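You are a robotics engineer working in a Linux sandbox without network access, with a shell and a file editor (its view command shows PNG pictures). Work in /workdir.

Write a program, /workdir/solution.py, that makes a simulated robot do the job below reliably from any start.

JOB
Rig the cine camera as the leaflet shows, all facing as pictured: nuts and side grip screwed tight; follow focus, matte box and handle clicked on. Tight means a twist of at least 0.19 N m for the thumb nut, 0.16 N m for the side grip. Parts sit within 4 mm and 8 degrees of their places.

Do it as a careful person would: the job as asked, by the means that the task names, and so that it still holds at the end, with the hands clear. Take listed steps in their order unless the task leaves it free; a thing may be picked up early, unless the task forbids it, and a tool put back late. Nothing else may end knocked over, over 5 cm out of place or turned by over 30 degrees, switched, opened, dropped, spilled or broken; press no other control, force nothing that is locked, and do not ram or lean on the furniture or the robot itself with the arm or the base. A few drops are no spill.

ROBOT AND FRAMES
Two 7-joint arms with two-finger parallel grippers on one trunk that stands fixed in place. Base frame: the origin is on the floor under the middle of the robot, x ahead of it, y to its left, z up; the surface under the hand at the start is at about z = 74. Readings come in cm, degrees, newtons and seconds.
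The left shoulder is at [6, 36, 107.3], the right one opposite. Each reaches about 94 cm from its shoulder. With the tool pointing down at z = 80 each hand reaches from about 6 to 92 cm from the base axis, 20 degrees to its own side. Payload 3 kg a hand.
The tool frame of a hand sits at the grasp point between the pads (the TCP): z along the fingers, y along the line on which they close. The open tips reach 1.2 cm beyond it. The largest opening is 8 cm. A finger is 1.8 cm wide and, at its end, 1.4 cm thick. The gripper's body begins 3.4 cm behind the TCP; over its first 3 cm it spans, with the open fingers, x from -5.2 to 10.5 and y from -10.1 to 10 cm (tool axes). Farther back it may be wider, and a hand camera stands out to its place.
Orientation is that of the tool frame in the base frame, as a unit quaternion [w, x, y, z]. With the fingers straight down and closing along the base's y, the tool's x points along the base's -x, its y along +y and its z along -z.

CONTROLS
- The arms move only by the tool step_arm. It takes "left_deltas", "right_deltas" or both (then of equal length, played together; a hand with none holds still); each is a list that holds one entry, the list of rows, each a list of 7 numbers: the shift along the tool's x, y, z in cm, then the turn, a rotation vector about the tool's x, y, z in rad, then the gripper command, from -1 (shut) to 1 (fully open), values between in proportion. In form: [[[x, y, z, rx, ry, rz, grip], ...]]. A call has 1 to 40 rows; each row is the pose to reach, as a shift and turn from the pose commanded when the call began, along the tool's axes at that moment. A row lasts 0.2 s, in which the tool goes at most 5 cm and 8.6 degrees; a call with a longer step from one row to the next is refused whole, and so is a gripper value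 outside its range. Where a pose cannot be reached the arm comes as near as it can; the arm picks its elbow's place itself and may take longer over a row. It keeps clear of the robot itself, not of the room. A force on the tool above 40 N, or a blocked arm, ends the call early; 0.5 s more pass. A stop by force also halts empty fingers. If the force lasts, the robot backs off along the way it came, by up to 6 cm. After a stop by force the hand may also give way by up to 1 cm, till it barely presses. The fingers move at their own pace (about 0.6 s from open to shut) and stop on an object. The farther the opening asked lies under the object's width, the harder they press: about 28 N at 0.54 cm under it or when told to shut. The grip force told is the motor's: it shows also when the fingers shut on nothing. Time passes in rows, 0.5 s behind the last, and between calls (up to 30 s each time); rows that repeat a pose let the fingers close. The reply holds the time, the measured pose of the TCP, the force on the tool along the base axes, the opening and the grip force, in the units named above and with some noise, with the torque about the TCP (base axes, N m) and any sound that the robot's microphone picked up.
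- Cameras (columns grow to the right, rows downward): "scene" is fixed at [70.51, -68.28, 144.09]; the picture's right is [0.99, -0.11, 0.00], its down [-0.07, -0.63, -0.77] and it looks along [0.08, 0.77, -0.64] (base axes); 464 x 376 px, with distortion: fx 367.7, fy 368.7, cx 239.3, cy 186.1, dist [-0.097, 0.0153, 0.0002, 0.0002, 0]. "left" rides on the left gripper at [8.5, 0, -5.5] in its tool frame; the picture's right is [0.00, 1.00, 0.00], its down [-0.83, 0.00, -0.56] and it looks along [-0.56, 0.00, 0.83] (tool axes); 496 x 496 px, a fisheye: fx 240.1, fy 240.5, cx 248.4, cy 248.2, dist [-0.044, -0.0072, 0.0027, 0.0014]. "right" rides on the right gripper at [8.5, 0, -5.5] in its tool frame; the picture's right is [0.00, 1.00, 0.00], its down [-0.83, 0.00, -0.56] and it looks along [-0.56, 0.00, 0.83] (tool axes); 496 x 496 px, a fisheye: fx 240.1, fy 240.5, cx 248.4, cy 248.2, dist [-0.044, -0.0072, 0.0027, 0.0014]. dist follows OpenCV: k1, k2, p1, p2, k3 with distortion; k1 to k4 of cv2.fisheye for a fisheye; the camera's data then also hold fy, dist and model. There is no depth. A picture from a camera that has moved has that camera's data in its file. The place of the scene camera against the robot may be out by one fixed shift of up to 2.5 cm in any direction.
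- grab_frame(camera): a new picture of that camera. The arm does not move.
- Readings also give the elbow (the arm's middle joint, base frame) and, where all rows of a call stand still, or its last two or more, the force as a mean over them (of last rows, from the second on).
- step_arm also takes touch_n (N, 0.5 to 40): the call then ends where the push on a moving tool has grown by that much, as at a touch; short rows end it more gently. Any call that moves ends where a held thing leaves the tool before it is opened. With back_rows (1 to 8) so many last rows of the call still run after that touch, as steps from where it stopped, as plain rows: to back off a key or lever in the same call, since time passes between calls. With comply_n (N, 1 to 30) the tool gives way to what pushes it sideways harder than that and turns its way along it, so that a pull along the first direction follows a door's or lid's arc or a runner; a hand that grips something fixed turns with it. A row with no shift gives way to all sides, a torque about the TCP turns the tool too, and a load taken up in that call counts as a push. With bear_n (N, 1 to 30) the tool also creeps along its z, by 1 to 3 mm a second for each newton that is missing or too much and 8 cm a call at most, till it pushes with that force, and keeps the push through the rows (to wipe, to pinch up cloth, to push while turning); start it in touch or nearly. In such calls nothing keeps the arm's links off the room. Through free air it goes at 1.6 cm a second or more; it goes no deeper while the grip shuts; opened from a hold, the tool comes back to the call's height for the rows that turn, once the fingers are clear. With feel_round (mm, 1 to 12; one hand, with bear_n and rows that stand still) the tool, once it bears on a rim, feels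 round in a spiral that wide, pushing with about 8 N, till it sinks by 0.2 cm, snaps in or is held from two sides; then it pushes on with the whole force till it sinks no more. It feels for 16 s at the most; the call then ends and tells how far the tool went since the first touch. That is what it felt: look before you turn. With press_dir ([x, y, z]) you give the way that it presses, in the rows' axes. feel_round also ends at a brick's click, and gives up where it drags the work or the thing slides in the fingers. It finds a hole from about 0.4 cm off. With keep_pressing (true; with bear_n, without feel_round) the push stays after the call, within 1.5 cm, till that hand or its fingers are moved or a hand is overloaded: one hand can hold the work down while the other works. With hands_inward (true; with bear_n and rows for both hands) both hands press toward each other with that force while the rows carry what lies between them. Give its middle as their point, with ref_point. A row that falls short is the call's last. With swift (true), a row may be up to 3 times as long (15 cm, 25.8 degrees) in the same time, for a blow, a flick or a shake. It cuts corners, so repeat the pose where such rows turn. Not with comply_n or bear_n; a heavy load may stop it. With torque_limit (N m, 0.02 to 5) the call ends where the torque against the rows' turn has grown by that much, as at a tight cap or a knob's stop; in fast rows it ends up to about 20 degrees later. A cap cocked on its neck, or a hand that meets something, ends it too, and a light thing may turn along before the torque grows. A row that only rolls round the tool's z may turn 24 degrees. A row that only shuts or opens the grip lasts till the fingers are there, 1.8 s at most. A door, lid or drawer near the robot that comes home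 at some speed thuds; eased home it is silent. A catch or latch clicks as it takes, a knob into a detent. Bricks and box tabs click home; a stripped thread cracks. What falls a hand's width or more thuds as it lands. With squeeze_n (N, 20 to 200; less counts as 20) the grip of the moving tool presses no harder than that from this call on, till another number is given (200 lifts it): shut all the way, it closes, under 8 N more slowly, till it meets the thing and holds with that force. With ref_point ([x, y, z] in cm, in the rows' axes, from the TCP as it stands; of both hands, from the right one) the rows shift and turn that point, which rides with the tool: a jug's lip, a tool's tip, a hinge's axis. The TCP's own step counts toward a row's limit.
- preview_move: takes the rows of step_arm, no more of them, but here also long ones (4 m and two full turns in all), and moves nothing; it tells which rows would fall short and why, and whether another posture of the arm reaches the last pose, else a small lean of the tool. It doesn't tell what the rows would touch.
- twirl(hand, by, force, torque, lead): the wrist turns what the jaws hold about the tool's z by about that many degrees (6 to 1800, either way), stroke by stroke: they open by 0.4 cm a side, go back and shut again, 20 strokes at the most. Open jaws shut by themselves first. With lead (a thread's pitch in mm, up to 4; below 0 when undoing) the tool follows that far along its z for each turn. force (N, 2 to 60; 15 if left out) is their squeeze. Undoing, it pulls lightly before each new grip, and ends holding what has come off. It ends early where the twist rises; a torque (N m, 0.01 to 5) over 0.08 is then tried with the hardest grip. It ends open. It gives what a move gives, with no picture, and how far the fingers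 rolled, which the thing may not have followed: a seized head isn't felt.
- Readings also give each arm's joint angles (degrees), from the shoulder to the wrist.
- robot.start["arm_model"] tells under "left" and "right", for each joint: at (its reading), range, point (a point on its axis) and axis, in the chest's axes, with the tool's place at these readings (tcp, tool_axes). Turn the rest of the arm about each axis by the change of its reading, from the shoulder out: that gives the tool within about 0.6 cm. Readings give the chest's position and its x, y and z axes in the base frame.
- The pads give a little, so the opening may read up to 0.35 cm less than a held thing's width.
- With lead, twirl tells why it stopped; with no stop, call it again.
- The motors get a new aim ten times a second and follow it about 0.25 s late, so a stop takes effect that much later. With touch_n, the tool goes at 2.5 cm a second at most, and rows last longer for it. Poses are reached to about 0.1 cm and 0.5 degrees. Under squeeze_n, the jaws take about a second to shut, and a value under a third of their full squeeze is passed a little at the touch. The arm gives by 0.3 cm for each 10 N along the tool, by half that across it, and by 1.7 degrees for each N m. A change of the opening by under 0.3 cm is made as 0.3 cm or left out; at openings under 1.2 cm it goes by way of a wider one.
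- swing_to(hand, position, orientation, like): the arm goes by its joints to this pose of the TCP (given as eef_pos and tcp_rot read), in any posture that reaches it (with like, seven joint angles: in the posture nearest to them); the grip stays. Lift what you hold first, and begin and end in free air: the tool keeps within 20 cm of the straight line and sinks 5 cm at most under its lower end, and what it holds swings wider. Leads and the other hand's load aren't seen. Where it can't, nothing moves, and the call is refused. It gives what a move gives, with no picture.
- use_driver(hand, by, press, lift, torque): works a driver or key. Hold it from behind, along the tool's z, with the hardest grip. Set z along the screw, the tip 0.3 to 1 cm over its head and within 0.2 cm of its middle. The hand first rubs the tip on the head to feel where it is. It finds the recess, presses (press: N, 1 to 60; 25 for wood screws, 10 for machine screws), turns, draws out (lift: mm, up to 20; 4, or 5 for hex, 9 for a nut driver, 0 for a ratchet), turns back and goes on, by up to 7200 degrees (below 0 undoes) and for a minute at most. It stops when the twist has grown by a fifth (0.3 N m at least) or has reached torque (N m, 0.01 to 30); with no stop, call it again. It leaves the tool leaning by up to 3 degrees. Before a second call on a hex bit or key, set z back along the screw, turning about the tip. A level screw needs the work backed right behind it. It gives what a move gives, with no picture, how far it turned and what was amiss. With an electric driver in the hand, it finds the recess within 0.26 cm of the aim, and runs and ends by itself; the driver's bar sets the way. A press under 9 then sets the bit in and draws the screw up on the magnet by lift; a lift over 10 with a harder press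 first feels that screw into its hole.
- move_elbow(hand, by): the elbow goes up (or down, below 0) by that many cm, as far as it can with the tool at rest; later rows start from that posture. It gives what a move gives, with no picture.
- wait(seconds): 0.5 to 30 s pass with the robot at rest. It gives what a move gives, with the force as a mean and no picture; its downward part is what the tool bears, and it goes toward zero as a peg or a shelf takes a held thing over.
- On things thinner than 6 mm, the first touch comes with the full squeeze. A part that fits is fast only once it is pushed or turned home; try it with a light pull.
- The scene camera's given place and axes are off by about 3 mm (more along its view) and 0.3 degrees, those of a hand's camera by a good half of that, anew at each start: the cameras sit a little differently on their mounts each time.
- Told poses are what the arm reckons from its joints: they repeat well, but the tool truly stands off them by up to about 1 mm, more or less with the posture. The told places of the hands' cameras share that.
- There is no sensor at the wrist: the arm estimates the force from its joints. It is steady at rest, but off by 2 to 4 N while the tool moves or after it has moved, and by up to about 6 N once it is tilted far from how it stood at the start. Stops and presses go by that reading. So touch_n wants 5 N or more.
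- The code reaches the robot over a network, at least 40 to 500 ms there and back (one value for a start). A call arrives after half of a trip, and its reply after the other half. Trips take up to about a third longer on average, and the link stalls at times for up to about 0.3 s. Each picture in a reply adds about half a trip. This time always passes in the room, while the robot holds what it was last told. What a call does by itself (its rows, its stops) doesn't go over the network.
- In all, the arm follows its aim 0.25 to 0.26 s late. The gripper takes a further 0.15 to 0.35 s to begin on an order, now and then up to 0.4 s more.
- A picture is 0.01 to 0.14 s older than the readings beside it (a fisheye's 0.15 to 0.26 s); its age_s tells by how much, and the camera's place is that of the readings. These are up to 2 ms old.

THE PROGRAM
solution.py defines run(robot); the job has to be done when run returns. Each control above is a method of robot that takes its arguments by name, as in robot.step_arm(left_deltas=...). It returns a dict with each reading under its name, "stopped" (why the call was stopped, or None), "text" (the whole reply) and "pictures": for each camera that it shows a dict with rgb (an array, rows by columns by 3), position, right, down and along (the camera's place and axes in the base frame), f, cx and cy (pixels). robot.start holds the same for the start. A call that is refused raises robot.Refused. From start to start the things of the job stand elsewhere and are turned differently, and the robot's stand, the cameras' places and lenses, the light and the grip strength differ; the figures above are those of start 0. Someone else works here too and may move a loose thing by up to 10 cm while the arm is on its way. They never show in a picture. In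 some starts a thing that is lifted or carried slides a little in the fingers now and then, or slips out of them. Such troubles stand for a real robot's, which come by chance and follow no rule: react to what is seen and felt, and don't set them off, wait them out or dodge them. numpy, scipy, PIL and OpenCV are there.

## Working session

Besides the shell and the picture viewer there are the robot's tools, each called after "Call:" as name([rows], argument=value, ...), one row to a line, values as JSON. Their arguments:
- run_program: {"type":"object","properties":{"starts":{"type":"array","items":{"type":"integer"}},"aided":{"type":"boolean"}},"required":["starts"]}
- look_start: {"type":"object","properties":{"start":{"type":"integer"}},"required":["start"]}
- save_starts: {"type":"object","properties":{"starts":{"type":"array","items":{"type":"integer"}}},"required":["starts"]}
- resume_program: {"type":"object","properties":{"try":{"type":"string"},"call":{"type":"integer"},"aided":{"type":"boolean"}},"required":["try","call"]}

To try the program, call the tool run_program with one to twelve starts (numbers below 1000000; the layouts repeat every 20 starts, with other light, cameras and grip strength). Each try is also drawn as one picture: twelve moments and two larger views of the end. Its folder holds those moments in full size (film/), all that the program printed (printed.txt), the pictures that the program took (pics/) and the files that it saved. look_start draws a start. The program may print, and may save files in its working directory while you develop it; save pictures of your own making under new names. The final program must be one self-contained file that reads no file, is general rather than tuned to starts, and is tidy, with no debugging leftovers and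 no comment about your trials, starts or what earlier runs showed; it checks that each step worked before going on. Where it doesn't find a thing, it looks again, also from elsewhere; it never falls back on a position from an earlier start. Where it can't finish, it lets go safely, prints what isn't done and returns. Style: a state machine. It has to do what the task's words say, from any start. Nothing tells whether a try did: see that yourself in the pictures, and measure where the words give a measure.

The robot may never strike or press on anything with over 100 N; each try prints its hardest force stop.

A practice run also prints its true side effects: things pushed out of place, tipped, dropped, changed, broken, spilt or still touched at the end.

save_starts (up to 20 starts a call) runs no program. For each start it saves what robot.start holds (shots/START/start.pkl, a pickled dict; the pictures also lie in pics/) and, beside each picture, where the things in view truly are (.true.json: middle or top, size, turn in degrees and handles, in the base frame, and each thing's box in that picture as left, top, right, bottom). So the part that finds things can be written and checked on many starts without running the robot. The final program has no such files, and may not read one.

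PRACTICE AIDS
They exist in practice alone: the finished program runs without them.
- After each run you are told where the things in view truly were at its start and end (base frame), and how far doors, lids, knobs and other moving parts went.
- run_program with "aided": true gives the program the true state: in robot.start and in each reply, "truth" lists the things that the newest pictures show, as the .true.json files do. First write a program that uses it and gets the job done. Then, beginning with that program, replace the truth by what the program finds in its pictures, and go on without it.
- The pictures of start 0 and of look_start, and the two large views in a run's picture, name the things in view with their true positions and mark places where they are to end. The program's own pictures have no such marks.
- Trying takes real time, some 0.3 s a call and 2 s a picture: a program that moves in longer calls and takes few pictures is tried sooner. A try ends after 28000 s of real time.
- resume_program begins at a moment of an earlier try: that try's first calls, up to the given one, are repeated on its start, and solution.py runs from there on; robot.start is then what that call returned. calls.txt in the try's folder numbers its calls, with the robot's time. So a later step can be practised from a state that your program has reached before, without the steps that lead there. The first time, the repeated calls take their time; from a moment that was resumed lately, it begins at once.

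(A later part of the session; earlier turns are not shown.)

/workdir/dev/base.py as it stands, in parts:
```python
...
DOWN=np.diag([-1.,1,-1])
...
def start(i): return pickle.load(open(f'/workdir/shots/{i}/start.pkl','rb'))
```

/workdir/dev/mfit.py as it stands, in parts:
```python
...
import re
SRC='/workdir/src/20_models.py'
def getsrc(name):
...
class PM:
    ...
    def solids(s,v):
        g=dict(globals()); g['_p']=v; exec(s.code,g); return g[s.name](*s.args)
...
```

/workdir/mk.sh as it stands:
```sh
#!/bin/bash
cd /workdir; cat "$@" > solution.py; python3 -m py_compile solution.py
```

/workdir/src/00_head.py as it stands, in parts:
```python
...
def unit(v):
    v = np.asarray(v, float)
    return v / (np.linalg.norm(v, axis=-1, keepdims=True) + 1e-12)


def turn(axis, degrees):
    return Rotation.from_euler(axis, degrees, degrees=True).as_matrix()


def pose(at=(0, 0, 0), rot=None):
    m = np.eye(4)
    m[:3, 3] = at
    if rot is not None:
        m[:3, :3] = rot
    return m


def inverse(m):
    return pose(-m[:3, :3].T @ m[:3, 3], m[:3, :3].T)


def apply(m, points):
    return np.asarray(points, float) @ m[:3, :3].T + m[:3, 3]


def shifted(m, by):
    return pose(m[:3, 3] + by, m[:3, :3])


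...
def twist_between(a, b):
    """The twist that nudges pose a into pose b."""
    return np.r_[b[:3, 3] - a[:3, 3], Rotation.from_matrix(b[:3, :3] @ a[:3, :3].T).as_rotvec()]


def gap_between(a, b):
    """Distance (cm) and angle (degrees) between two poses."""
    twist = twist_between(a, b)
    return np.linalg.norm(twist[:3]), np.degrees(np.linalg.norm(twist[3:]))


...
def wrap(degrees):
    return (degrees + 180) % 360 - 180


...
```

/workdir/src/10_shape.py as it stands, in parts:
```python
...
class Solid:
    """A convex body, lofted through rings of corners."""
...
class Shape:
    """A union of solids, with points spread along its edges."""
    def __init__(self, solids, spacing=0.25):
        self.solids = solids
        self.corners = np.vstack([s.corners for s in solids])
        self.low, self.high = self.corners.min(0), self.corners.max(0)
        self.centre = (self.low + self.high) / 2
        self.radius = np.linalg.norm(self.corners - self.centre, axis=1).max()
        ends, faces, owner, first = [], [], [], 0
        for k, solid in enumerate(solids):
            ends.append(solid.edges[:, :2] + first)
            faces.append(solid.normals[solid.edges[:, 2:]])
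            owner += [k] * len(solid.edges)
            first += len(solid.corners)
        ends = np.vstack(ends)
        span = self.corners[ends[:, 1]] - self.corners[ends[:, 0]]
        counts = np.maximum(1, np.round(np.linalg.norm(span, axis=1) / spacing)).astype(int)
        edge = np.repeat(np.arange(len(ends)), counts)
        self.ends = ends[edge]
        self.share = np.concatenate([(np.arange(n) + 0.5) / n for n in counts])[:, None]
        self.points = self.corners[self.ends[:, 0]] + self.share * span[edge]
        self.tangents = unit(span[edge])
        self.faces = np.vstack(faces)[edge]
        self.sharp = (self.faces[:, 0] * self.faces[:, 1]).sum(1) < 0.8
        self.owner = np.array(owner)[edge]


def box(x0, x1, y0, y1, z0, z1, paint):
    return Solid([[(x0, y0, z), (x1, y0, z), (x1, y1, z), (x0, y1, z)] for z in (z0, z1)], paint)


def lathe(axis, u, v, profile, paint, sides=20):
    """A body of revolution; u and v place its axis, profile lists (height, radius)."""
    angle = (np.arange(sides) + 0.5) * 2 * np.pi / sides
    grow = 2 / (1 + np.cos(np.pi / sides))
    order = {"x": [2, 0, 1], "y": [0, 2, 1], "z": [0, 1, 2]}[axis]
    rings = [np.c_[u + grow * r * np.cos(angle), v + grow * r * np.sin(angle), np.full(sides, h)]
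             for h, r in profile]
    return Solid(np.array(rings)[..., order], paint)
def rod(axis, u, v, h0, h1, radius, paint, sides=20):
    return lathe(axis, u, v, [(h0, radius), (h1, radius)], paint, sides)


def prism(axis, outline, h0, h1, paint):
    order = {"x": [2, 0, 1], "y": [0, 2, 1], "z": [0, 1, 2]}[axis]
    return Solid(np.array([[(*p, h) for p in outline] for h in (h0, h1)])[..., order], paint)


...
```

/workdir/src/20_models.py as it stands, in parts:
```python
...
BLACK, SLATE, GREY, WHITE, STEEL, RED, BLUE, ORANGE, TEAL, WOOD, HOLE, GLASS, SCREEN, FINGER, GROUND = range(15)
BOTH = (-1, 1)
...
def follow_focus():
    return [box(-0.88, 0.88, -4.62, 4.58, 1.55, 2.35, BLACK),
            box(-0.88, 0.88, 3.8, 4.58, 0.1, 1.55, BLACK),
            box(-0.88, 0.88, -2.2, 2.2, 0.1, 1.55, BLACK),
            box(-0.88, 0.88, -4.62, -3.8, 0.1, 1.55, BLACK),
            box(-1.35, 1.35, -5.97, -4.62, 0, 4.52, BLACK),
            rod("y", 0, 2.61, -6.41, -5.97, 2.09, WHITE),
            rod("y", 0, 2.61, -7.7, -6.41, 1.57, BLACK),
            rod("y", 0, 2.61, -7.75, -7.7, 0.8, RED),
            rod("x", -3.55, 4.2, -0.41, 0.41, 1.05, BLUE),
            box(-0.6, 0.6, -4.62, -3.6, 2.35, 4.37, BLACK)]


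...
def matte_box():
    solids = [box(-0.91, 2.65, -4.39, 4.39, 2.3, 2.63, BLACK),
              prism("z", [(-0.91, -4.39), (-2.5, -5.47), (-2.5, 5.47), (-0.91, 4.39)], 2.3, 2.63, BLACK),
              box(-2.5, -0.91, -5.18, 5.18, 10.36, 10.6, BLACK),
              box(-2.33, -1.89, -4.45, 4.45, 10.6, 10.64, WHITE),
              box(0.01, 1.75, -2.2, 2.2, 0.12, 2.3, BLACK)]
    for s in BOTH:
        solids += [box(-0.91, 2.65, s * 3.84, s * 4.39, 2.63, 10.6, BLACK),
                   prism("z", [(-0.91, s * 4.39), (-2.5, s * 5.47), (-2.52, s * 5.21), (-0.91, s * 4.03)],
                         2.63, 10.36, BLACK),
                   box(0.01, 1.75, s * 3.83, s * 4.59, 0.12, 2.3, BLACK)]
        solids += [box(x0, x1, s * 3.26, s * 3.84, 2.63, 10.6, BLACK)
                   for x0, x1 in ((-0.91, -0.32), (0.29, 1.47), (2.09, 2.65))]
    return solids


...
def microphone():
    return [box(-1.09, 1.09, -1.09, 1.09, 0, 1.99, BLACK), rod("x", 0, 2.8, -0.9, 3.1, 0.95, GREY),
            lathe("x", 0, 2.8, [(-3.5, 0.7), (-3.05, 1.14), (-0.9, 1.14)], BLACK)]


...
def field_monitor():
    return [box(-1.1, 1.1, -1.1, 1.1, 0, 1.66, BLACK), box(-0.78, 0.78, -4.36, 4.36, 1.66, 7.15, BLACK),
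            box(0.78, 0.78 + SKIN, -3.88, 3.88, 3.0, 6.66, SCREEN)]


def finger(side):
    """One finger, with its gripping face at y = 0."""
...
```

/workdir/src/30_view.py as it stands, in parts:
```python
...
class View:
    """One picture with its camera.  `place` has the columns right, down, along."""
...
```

View /workdir/v/a.png

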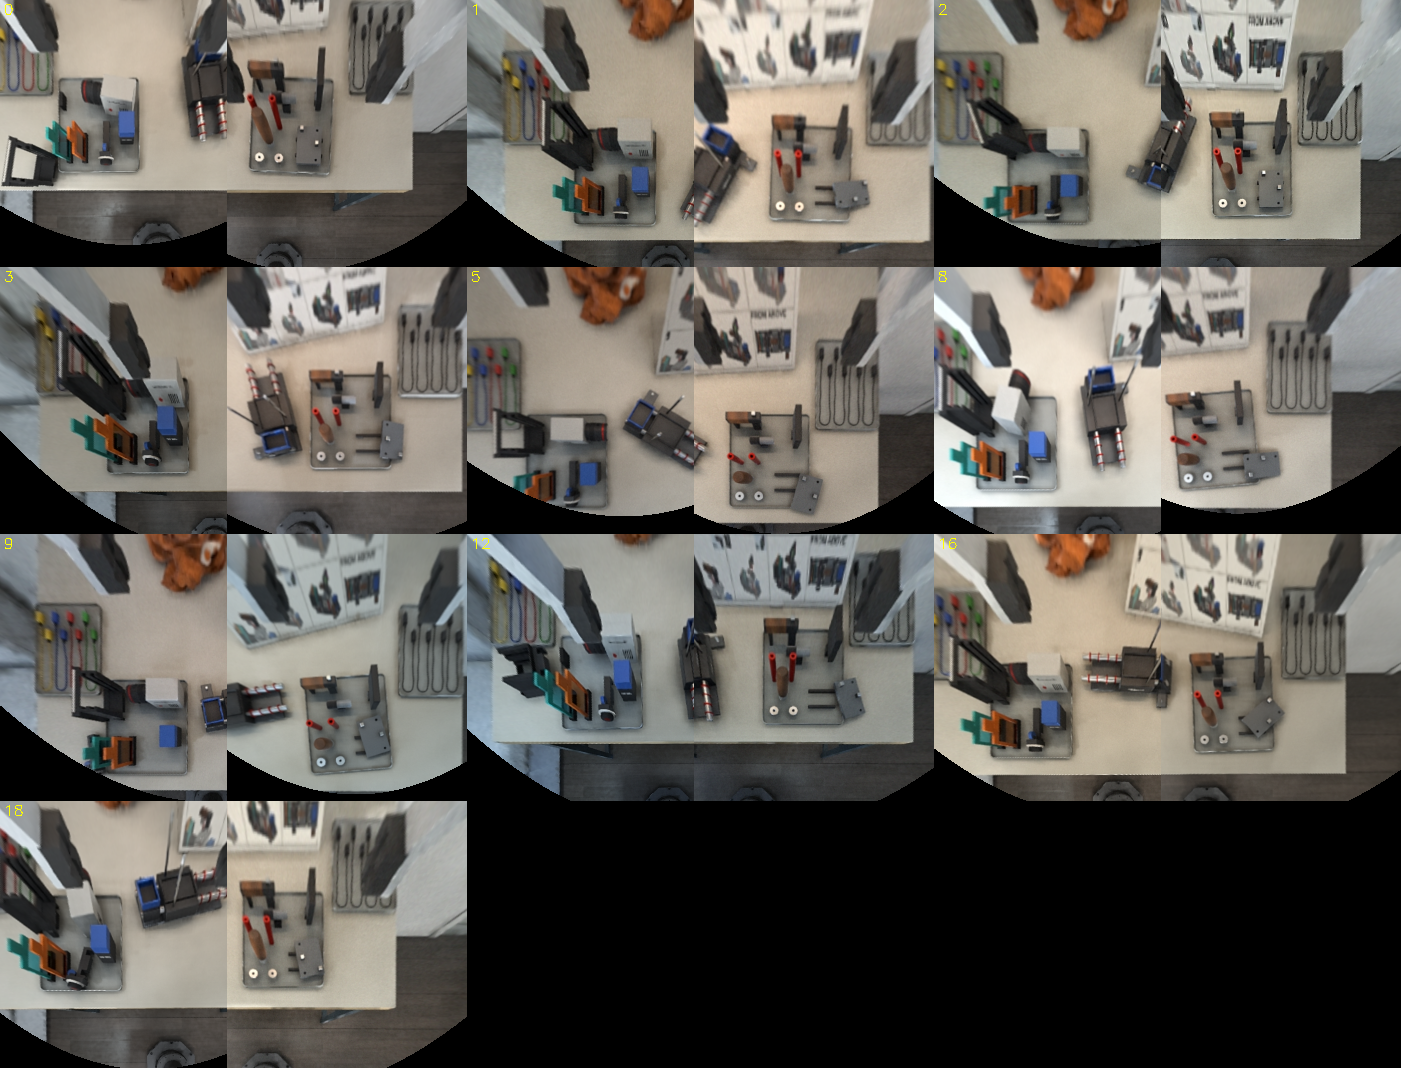

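```bash
cd /workdir; python3 - <<'EOF'
s=open('src/10_shape.py').read()
s=s.replace('''        self.owner = np.array(owner)[edge]
''','''        self.owner = np.array(owner)[edge]
        wire = np.vstack([self.corners, self.points])
        self.wire = wire[np.unique(np.round(wire / 0.4), axis=0, return_index=True)[1]]
        self.normals = np.vstack([s.normals for s in solids])
        self.offsets = np.concatenate([s.offsets for s in solids])
        self.firsts = np.cumsum([0] + [len(s.offsets) for s in solids[:-1]])

    def distance(self, points, most):
        """How near the points come to the shape (below 0: inside), up to `most`."""
        points = points[((points > self.low - most) & (points < self.high + most)).all(1)]
        if not len(points):
            return most
        return min(most, np.maximum.reduceat(points @ self.normals.T - self.offsets, self.firsts, axis=1).min())
''')
s+='''def clearance(movers, others, most=2.0):
    """The least gap between two lists of (shape, pose), up to `most`."""
    if not others:
        return most
    centres = np.array([apply(place, shape.centre) for shape, place in others])
    radii = np.array([shape.radius for shape, _ in others])
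    for shape, place in movers:
        gaps = np.linalg.norm(centres - apply(place, shape.centre), axis=1) - radii - shape.radius
        for k in np.flatnonzero(gaps < max(most, 0)):
            other, where = others[k]
            relative = inverse(where) @ place
            reach = max(most, 0.01)
            most = min(most, other.distance(apply(relative, shape.wire), reach),
                       shape.distance(apply(inverse(relative), other.wire), reach))
    return most


def lowest(bodies):
    return min(apply(place, shape.corners)[:, 2].min() for shape, place in bodies)


'''
open('src/10_shape.py','w').write(s)
s=open('src/20_models.py').read()
s=s.replace('''rod("x", 0, 2.8, -0.9, 3.1, 0.95, GREY),
            lathe("x", 0, 2.8, [(-3.5, 0.7), (-3.05, 1.14), (-0.9, 1.14)], BLACK)]''','''rod("x", 0, 2.8, -0.88, 2.9, 0.95, GREY),
            lathe("x", 0, 2.8, [(-3.65, 0.85), (-3.33, 1.14), (-0.88, 1.14)], BLACK)]''')
s=s.replace('0.1, 1.55, BLACK','0, 1.55, BLACK').replace('0.12, 2.3, BLACK','0, 2.3, BLACK').replace('box(-0.6, 0.6, -4.62','box(-0.46, 0.46, -4.62').replace('3.0, 6.66','3.19, 6.66').replace('s * 5.21','s * 5.3')
s+='''def palm():
    """The gripper's body, wrist and camera in the tool frame."""
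    def ring(half_x, half_y, z):
        return [(-half_x, -half_y, z), (half_x, -half_y, z), (half_x, half_y, z), (-half_x, half_y, z)]

    return [Solid([ring(1.8, 9.9, -3.4), ring(2.1, 10.2, -4.5), ring(3.0, 10.2, -11.2)], FINGER),
            box(-5.3, -3.0, -1.8, 1.8, -8.4, -4.4, FINGER),
            prism("y", [(8.9, -5.0), (10.7, -6.5), (9.4, -8.6), (3.0, -10.4), (3.0, -9.0)], -1.4, 1.4, FINGER),
            rod("z", 0, 0, -30, -11.2, 4.7, FINGER, 8),
            prism("z", [(4, 0), (8.5, 4.5), (4.5, 9.3), (0, 4)], -16, -11.3, FINGER)]


PALM = Shape(palm(), 0.4)
FINGERS = [Shape(finger(side), 0.15) for side in BOTH]


def gripper(tool, opening):
    """The hand as (shape, pose) pairs."""
    return [(PALM, tool)] + [(shape, tool @ pose((0, side * opening / 2, 0))) for side, shape in zip(BOTH, FINGERS)]


'''
open('src/20_models.py','w').write(s)
EOF
cat > src/50_arm.py <<'EOF'
# ---------------------------------------------------------------- the arms

class Kinematics:
    """One arm's joints, from the model that the robot gives at the start."""

    def __init__(self, model, chest):
        self.zero = np.radians(model["at"])
        self.limits = np.radians(model["range"])
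        self.points = np.array(model["point"], float) + chest
        self.axes = unit(model["axis"])
        self.tool = pose(np.array(model["tcp"]) + chest,
                         Rotation.from_matrix(np.array(model["tool_axes"], float).T).as_matrix())

    def forward(self, joints):
        """The tool's pose, and each joint's point and axis."""
        turns = Rotation.from_rotvec(self.axes * (joints - self.zero)[:, None]).as_matrix()
        rot, at, points, axes = np.eye(3), np.zeros(3), [], []
        for step, point, axis in zip(turns, self.points, self.axes):
            points.append(rot @ point + at)
            axes.append(rot @ axis)
            rot = rot @ step
            at = points[-1] - rot @ point
        return pose(at, rot) @ self.tool, np.array(points), np.array(axes)

    def solve(self, target, joints, rounds=12):
        """Joint angles for the target by small steps from `joints`, or None."""
        for _ in range(rounds):
            tool, points, axes = self.forward(joints)
            error = twist_between(tool, target) * [1, 1, 1, 30, 30, 30]
            if np.abs(error).max() < 0.1:
                return joints
            jacobian = np.vstack([np.cross(axes, tool[:3, 3] - points).T, 30 * axes.T])
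            step = jacobian.T @ np.linalg.solve(jacobian @ jacobian.T + np.eye(6), error)
            joints = joints + step * min(1, 0.4 / np.abs(step).max())
        return None

    def slack(self, joints):
        """Degrees left to the nearest joint limit; a stretched elbow counts as one."""
        room = np.minimum(joints - self.limits[:, 0], self.limits[:, 1] - joints)
        return min(np.degrees(room.min()), np.degrees(joints[3]) - 38)

    def follow(self, poses, joints, margin=7):
        """The joint angles along a path, or None where it can't be followed."""
        margin = min(margin, self.slack(joints) - 1)
        track = []
        for target in poses:
            joints = self.solve(target, joints)
            if joints is None or self.slack(joints) < margin:
                return None
            track.append(joints)
        return track

    def balls(self, joints):
        """Centres of balls that cover the arm from the shoulder to the wrist."""
        tool, points, _ = self.forward(joints)
        chain = [points[0], points[3], points[4], apply(tool, (0, 0, -22))]
        return np.vstack([np.linspace(a, b, n) for a, b, n in zip(chain, chain[1:], (5, 7, 3))])


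def between(start, end, spin=None, step=3.0, degrees=7.0):
    """Evenly spaced poses up to `end`.  `spin` is the turn about the vertical on the way."""
    spin = spin_between(start, end) if spin is None else spin
    lean = Rotation.from_matrix(turn("z", -spin) @ end[:3, :3] @ start[:3, :3].T).as_rotvec()
    way = end[:3, 3] - start[:3, 3]
    count = int(max(1, np.ceil(np.linalg.norm(way) / step),
                    np.ceil((abs(spin) + np.degrees(np.linalg.norm(lean))) / degrees)))
    return [pose(start[:3, 3] + share * way,
                 turn("z", share * spin) @ Rotation.from_rotvec(share * lean).as_matrix() @ start[:3, :3])
            for share in np.arange(1, count + 1) / count]


def spin_between(start, end):
    _, _, z, w = Rotation.from_matrix(end[:3, :3] @ start[:3, :3].T).as_quat()
    return wrap(2 * np.degrees(np.arctan2(z, w)))


class Link:
    """The robot, with its newest readings."""

    def __init__(self, robot):
        self.robot, self.reading = robot, robot.start

    def call(self, control, **arguments):
        reply = getattr(self.robot, control)(**arguments)
        if "left_eef_pos" in reply:
            self.reading = reply
        return reply


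class Hand:
    LENS = np.radians(34.2)
    MOUNT = pose((8.5, 0, -5.5), np.array([[0, -np.cos(LENS), -np.sin(LENS)], [1, 0, 0],
                                           [0, -np.sin(LENS), np.cos(LENS)]]))

    def __init__(self, link, side):
        self.link, self.side = link, side
        self.arm = Kinematics(link.reading["arm_model"][side], link.reading["chest position"])
        self.aim = self.tool
        self.asked = 8.0
        self.mount = self.MOUNT
        self.load = None

    def read(self, name):
        return self.link.reading[f"{self.side}_{name}"]

    @property
    def tool(self):
        w, x, y, z = self.read("tcp_rot")
        return pose(self.read("eef_pos"), Rotation.from_quat([x, y, z, w]).as_matrix())

    @property
    def joints(self):
        return np.radians(self.read("joint angles"))

    @property
    def opening(self):
        return self.read("grip_width")

    @property
    def force(self):
        return np.array(self.read("wrist_force"))

    def play(self, poses, **options):
        """Send the poses as rows, and keep track of the pose that the arm aims at."""
        for first in range(0, len(poses), 40):
            chunk = poses[first:first + 40]
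            steps = [inverse(self.aim) @ p for p in chunk]
            rows = [[*map(float, s[:3, 3]), *map(float, Rotation.from_matrix(s[:3, :3]).as_rotvec()),
                     self.asked / 4 - 1] for s in steps]
            reply = self.link.call("step_arm", **{f"{self.side}_deltas": [rows]}, **options)
            distance, angle = gap_between(self.tool, chunk[-1])
            astray = reply["stopped"] or distance > 0.15 or angle > 0.7
            self.aim = self.tool if astray else chunk[-1]
            if reply["stopped"] or distance > 1.5:
                break
        return reply

    def glide(self, target, step=3.0, degrees=7.0, **options):
        return self.play(between(self.aim, target, None, step, degrees), **options)

    def settle(self, target, step=1.5):
        """Go to a pose nearby and come to rest there."""
        for _ in range(3):
            self.play(between(self.aim, target, None, step) + [target])
            if self.aim is target:
                break

    def open_to(self, width, **options):
        self.asked = float(np.clip(width, 0, 8))
        return self.play([self.aim], **options)

    def look(self):
        return self.view(self.link.call("grab_frame", camera=self.side)["pictures"][self.side])

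    def view(self, picture):
        view = View(picture)
        view.tool = pose(self.tool[:3, 3], view.place[:3, :3] @ self.MOUNT[:3, :3].T)
        view.place = view.tool @ self.mount
        view.hand, view.opening = self, self.opening
        return view


EOF
cat > dev/e4.py <<'EOF'
def say(tag,H,r=None):
    r=r or H.link.reading
    extra=[l for l in r['text'].split('\n') if not l.startswith(('left','right','chest','t:'))]
    print(tag,np.round(H.tool[:3,3],2),'F',H.force,'T',H.read('ft_torque'),'w',H.opening,H.read('gripper_force'),r['stopped'],extra)
def top(at,yaw,tilt=0): return pose(at,turn('z',yaw)@turn('y',-tilt)@DOWN)
def tr(H,name):
    H.look(); r=H.link.reading
    return [(t['centre'],t['yaw'],t['tilt']) for t in r.get('truth',[]) if t['name']==name]
def run(robot):
    link=Link(robot); L=Hand(link,'left'); A=Hand(link,'right')
    r=robot.grab_frame(camera='left'); print(r.keys(), r['text'])
    L.glide(top((50,40,108),0))
    B=pose((53.77,-4.42,74),turn('z',82.4))
    g=top(apply(B,(0.8,0,3.97+0.08+1.2)),82.4)
    A.glide(shifted(g,[0,0,14])); A.open_to(7.6); A.settle(shifted(g,[0,0,0.5])); A.settle(g); say('at',A)
    A.open_to(0); link.call('wait',seconds=1); say('closed',A)
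    A.glide(shifted(g,[0,0,2]),0.3); link.call('wait',seconds=1); say('lifted',A); print(tr(A,'rod base'))
    g2=top((52,-4,g[2,3]+2),82.4+90); 
    A.glide(g2,1,4); link.call('wait',seconds=1); say('turned',A); print(tr(A,'rod base'))
    g3=top((52,-4,g[2,3]+2),270); 
    A.glide(g3,1,4); link.call('wait',seconds=1); say('turned',A); print(tr(A,'rod base'))
    A.glide(shifted(A.aim,[0,0,-2]),0.3); say('down',A); A.open_to(7.6); A.glide(shifted(A.aim,[0,0,14])); print(tr(A,'rod base'))
EOF
./mk.sh src/*.py dev/e4.py
```

```text
(no output)
```

Call:
run_program(starts=[14], aided=true)

```text
start 14: the program ran to its end; ended at 40 s after 21 calls; force stops 0; side effects: rig base is still touched; picture: runs/006_start14/film.png
truly, at the start (base frame, cm): rod base middle [55.6, -4.5, 80.5], turned 82.0 degrees; cine camera middle [65.5, 21.3, 77.9], turned -90.0 degrees; orange filter frame middle [50.0, 29.5, 79.6], turned -90.0 degrees; teal filter frame middle [50.0, 34.0, 79.6], turned -90.0 degrees; brick battery middle [54.0, 17.2, 78.0], turned -90.0 degrees; top plate middle [50.5, -46.3, 76.0], turned -73.0 degrees; cage post middle [56.5, -27.0, 78.0], turned -90.0 degrees; cage post middle [56.5, -32.0, 78.0], turned -90.0 degrees; camera microphone middle [62.0, -33.6, 76.4], turned -90.0 degrees; field monitor middle [64.5, -43.0, 78.0], turned -90.0 degrees; follow focus middle [50.9, 23.0, 77.0], turned -90.0 degrees; matte box middle [63.0, 33.2, 79.7], turned 83.0 degrees; thumb nut middle [46.5, -27.0, 75.1], turned 90.0 degrees; thumb nut middle [46.5, -32.5, 75.1], turned 90.0 degrees; side grip middle [51.5, -29.5, 78.8], turned 90.0 degrees; top handle middle [67.5, -29.0, 77.4], turned -90.0 degrees
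truly, at the end (base frame, cm): rod base middle [52.6, -2.1, 94.0], turned -170.0 degrees; cine camera middle [65.5, 21.3, 77.9], turned -90.0 degrees; orange filter frame middle [50.0, 29.5, 79.6], turned -90.0 degrees; teal filter frame middle [50.0, 34.0, 79.6], turned -90.0 degrees; brick battery middle [54.0, 17.2, 78.0], turned -90.0 degrees; top plate middle [50.5, -46.3, 76.0], turned -73.0 degrees; cage post middle [56.5, -27.0, 78.0], turned -90.0 degrees; cage post middle [56.5, -32.0, 78.0], turned -90.0 degrees; camera microphone middle [62.0, -33.6, 76.4], turned -90.0 degrees; field monitor middle [64.5, -43.0, 78.0], turned -90.0 degrees; follow focus middle [50.9, 23.0, 77.0], turned -90.0 degrees; matte box middle [63.0, 33.2, 79.7], turned 83.0 degrees; thumb nut middle [46.5, -27.0, 75.1], turned 90.0 degrees; thumb nut middle [46.5, -32.5, 75.1], turned 90.0 degrees; side grip middle [51.5, -29.5, 78.8], turned 90.0 degrees; top handle middle [67.5, -29.0, 77.4], turned -90.0 degrees
dict_keys(['stopped', 'text', 'taken', 'truth', 'pictures']) taken
at [53.86 -3.65 79.24] F [-0.1 -0.2  0.5] T [0.05, -0.07, 0.16] w 7.6 0.1 None []
closed [53.88 -3.65 79.25] F [-0.2  0.1  0.7] T [0.11, 0.45, 0.18] w 6.49 30.1 None []
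lifted [53.88 -3.7  81.24] F [ -1.5  -2.5 -17. ] T [0.01, -0.09, 0.11] w 6.49 29.6 None []
[([55.7, -4.1, 82.5], 83.0, 9)]
turned [51.99 -4.02 81.3 ] F [  2.    1.5 -15. ] T [0.14, -0.07, -0.12] w 6.49 30.1 None []
[([52.5, -2.2, 82.5], 172.0, 9)]
turned [51.99 -4.02 81.24] F [-0.5 -0.1 -0.4] T [0.04, -0.09, 0.17] w 0.0 22.4 None []
[([52.7, -2.2, 80.5], -171.0, 0)]
down [51.93 -4.03 79.22] F [ 0.2  0.  -0.3] T [0.01, -0.19, 0.13] w 0.0 21.5 None []
[([52.6, -2.0, 94.0], -170.0, 3)]
```

```bash
cd /workdir; ls; ls src dev runs; cat mk.sh; cat src/00_head.py src/10_shape.py
```

```text
__pycache__
dev
mk.sh
pics
runs
shots
solution.py
src
start0
v
dev:
arm.py
base.py
e1.py
e2.py
e3.py
e4.py
fit1.pkl
fit1.py
fit2.py
io_.py
lib.py
mfit.py
show1.py
tile.py
truth.py
views.py

runs:
002_start1
003_start14
004_start14
005_start14
006_start14

src:
00_head.py
10_shape.py
20_models.py
30_view.py
50_arm.py
#!/bin/bash
cd /workdir; cat "$@" > solution.py; python3 -m py_compile solution.py
"""Rig the cine camera as the leaflet shows.

Every part is a small 3-D model.  The models are fitted to the edges in the hand
cameras' pictures, on the table and in the fingers, and a state machine takes
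the parts through the leaflet's steps.  Lengths are cm; a pose is a 4x4 matrix.
"""
import itertools

import cv2
import numpy as np
from scipy.spatial.transform import Rotation


# ---------------------------------------------------------------- geometry

def unit(v):
    v = np.asarray(v, float)
    return v / (np.linalg.norm(v, axis=-1, keepdims=True) + 1e-12)


def turn(axis, degrees):
    return Rotation.from_euler(axis, degrees, degrees=True).as_matrix()


def pose(at=(0, 0, 0), rot=None):
    m = np.eye(4)
    m[:3, 3] = at
    if rot is not None:
        m[:3, :3] = rot
    return m


def inverse(m):
    return pose(-m[:3, :3].T @ m[:3, 3], m[:3, :3].T)


def apply(m, points):
    return np.asarray(points, float) @ m[:3, :3].T + m[:3, 3]


def shifted(m, by):
    return pose(m[:3, 3] + by, m[:3, :3])


def nudged(m, twist):
    """The pose shifted by twist[:3] and turned about its origin by twist[3:]."""
    return pose(m[:3, 3] + twist[:3], Rotation.from_rotvec(twist[3:]).as_matrix() @ m[:3, :3])


def twist_between(a, b):
    """The twist that nudges pose a into pose b."""
    return np.r_[b[:3, 3] - a[:3, 3], Rotation.from_matrix(b[:3, :3] @ a[:3, :3].T).as_rotvec()]


def gap_between(a, b):
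    """Distance (cm) and angle (degrees) between two poses."""
    twist = twist_between(a, b)
    return np.linalg.norm(twist[:3]), np.degrees(np.linalg.norm(twist[3:]))


def heading(m):
    return np.degrees(np.arctan2(m[1, 0], m[0, 0]))


def wrap(degrees):
    return (degrees + 180) % 360 - 180


UP = np.array([0.0, 0.0, 1.0])
DOWN = np.diag([-1.0, 1.0, -1.0])


# ---------------------------------------------------------------- shapes

class Solid:
    """A convex body, lofted through rings of corners."""

    def __init__(self, rings, paint):
        rings = np.asarray(rings, float)
        levels, sides = rings.shape[:2]
        self.paint = paint
        self.corners = rings.reshape(-1, 3)
        self.centre = (self.corners.min(0) + self.corners.max(0)) / 2
        self.radius = np.linalg.norm(self.corners - self.centre, axis=1).max()
        ahead = np.roll(rings, -1, axis=1)
        walls = np.cross(ahead[1:] - rings[:-1], rings[1:] - ahead[:-1]).reshape(-1, 3)
        caps = np.cross(rings, ahead).sum(1)[[0, -1]]
        normals = unit(np.vstack([walls, caps]))
        anchors = np.vstack([rings[:-1].reshape(-1, 3), rings[0, 0], rings[-1, 0]])
        outward = np.sign(((anchors - self.corners.mean(0)) * normals).sum(1))
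        self.normals = normals * outward[:, None]
        self.offsets = (self.normals * anchors).sum(1)
        edges = []
        for level, side in itertools.product(range(levels), range(sides)):
            here = level * sides + side
            below = here - sides if level else len(walls)
            above = here if level < levels - 1 else len(walls) + 1
            edges.append((here, level * sides + (side + 1) % sides, below, above))
            if level < levels - 1:
                edges.append((here, here + sides, here, level * sides + (side - 1) % sides))
        self.edges = np.array(edges)

    def hit(self, origin, rays):
        """Distance along each ray to the body (inf for a miss), and the face met."""
        slope = rays @ self.normals.T
        slope[np.abs(slope) < 1e-9] = 1e-9
        reach = (self.offsets - self.normals @ origin) / slope
        entry = np.where(slope < 0, reach, -np.inf)
        face = entry.argmax(1)
        near = entry[np.arange(len(rays)), face]
        far = np.where(slope > 0, reach, np.inf).min(1)
        return np.where((near < far) & (near > 0), near, np.inf), face


class Shape:
    """A union of solids, with points spread along its edges."""

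    def __init__(self, solids, spacing=0.25):
        self.solids = solids
        self.corners = np.vstack([s.corners for s in solids])
        self.low, self.high = self.corners.min(0), self.corners.max(0)
        self.centre = (self.low + self.high) / 2
        self.radius = np.linalg.norm(self.corners - self.centre, axis=1).max()
        ends, faces, owner, first = [], [], [], 0
        for k, solid in enumerate(solids):
            ends.append(solid.edges[:, :2] + first)
            faces.append(solid.normals[solid.edges[:, 2:]])
            owner += [k] * len(solid.edges)
            first += len(solid.corners)
        ends = np.vstack(ends)
        span = self.corners[ends[:, 1]] - self.corners[ends[:, 0]]
        counts = np.maximum(1, np.round(np.linalg.norm(span, axis=1) / spacing)).astype(int)
        edge = np.repeat(np.arange(len(ends)), counts)
        self.ends = ends[edge]
        self.share = np.concatenate([(np.arange(n) + 0.5) / n for n in counts])[:, None]
        self.points = self.corners[self.ends[:, 0]] + self.share * span[edge]
        self.tangents = unit(span[edge])
        self.faces = np.vstack(faces)[edge]
        self.sharp = (self.faces[:, 0] * self.faces[:, 1]).sum(1) < 0.8
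        self.owner = np.array(owner)[edge]
        wire = np.vstack([self.corners, self.points])
        self.wire = wire[np.unique(np.round(wire / 0.4), axis=0, return_index=True)[1]]
        self.normals = np.vstack([s.normals for s in solids])
        self.offsets = np.concatenate([s.offsets for s in solids])
        self.firsts = np.cumsum([0] + [len(s.offsets) for s in solids[:-1]])

    def distance(self, points, most):
        """How near the points come to the shape (below 0: inside), up to `most`."""
        points = points[((points > self.low - most) & (points < self.high + most)).all(1)]
        if not len(points):
            return most
        return min(most, np.maximum.reduceat(points @ self.normals.T - self.offsets, self.firsts, axis=1).min())


def box(x0, x1, y0, y1, z0, z1, paint):
    return Solid([[(x0, y0, z), (x1, y0, z), (x1, y1, z), (x0, y1, z)] for z in (z0, z1)], paint)


def lathe(axis, u, v, profile, paint, sides=20):
    """A body of revolution; u and v place its axis, profile lists (height, radius)."""
    angle = (np.arange(sides) + 0.5) * 2 * np.pi / sides
    grow = 2 / (1 + np.cos(np.pi / sides))
    order = {"x": [2, 0, 1], "y": [0, 2, 1], "z": [0, 1, 2]}[axis]
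    rings = [np.c_[u + grow * r * np.cos(angle), v + grow * r * np.sin(angle), np.full(sides, h)]
             for h, r in profile]
    return Solid(np.array(rings)[..., order], paint)


def rod(axis, u, v, h0, h1, radius, paint, sides=20):
    return lathe(axis, u, v, [(h0, radius), (h1, radius)], paint, sides)


def prism(axis, outline, h0, h1, paint):
    order = {"x": [2, 0, 1], "y": [0, 2, 1], "z": [0, 1, 2]}[axis]
    return Solid(np.array([[(*p, h) for p in outline] for h in (h0, h1)])[..., order], paint)


def cast(bodies, origin, rays):
    """Trace rays through (shape, pose) pairs: depth, body, solid, normal and paint met."""
    depth = np.full(len(rays), np.inf)
    body, part, paint = (np.full(len(rays), -1) for _ in range(3))
    normal = np.zeros_like(rays)

    def passing(centre, radius, start, directions):
        to = centre - start
        return directions @ to > np.sqrt(to @ to - radius ** 2) if to @ to > radius ** 2 \
            else np.ones(len(directions), bool)

    for b, (shape, place) in enumerate(bodies):
        near = np.flatnonzero(passing(apply(place, shape.centre), shape.radius, origin, rays))
        if not len(near):
            continue
        start, local = apply(inverse(place), origin), rays[near] @ place[:3, :3]
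        for k, solid in enumerate(shape.solids):
            some = np.flatnonzero(passing(solid.centre, solid.radius, start, local))
            if not len(some):
                continue
            reach, face = solid.hit(start, local[some])
            closer = reach < depth[near[some]]
            at = near[some[closer]]
            depth[at], body[at], part[at], paint[at] = reach[closer], b, k, solid.paint
            normal[at] = solid.normals[face[closer]] @ place[:3, :3].T
    return depth, body, part, normal, paint


def clearance(movers, others, most=2.0):
    """The least gap between two lists of (shape, pose), up to `most`."""
    if not others:
        return most
    centres = np.array([apply(place, shape.centre) for shape, place in others])
    radii = np.array([shape.radius for shape, _ in others])
    for shape, place in movers:
        gaps = np.linalg.norm(centres - apply(place, shape.centre), axis=1) - radii - shape.radius
        for k in np.flatnonzero(gaps < max(most, 0)):
            other, where = others[k]
            relative = inverse(where) @ place
            reach = max(most, 0.01)
            most = min(most, other.distance(apply(relative, shape.wire), reach),
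                       shape.distance(apply(inverse(relative), other.wire), reach))
    return most


def lowest(bodies):
    return min(apply(place, shape.corners)[:, 2].min() for shape, place in bodies)
```

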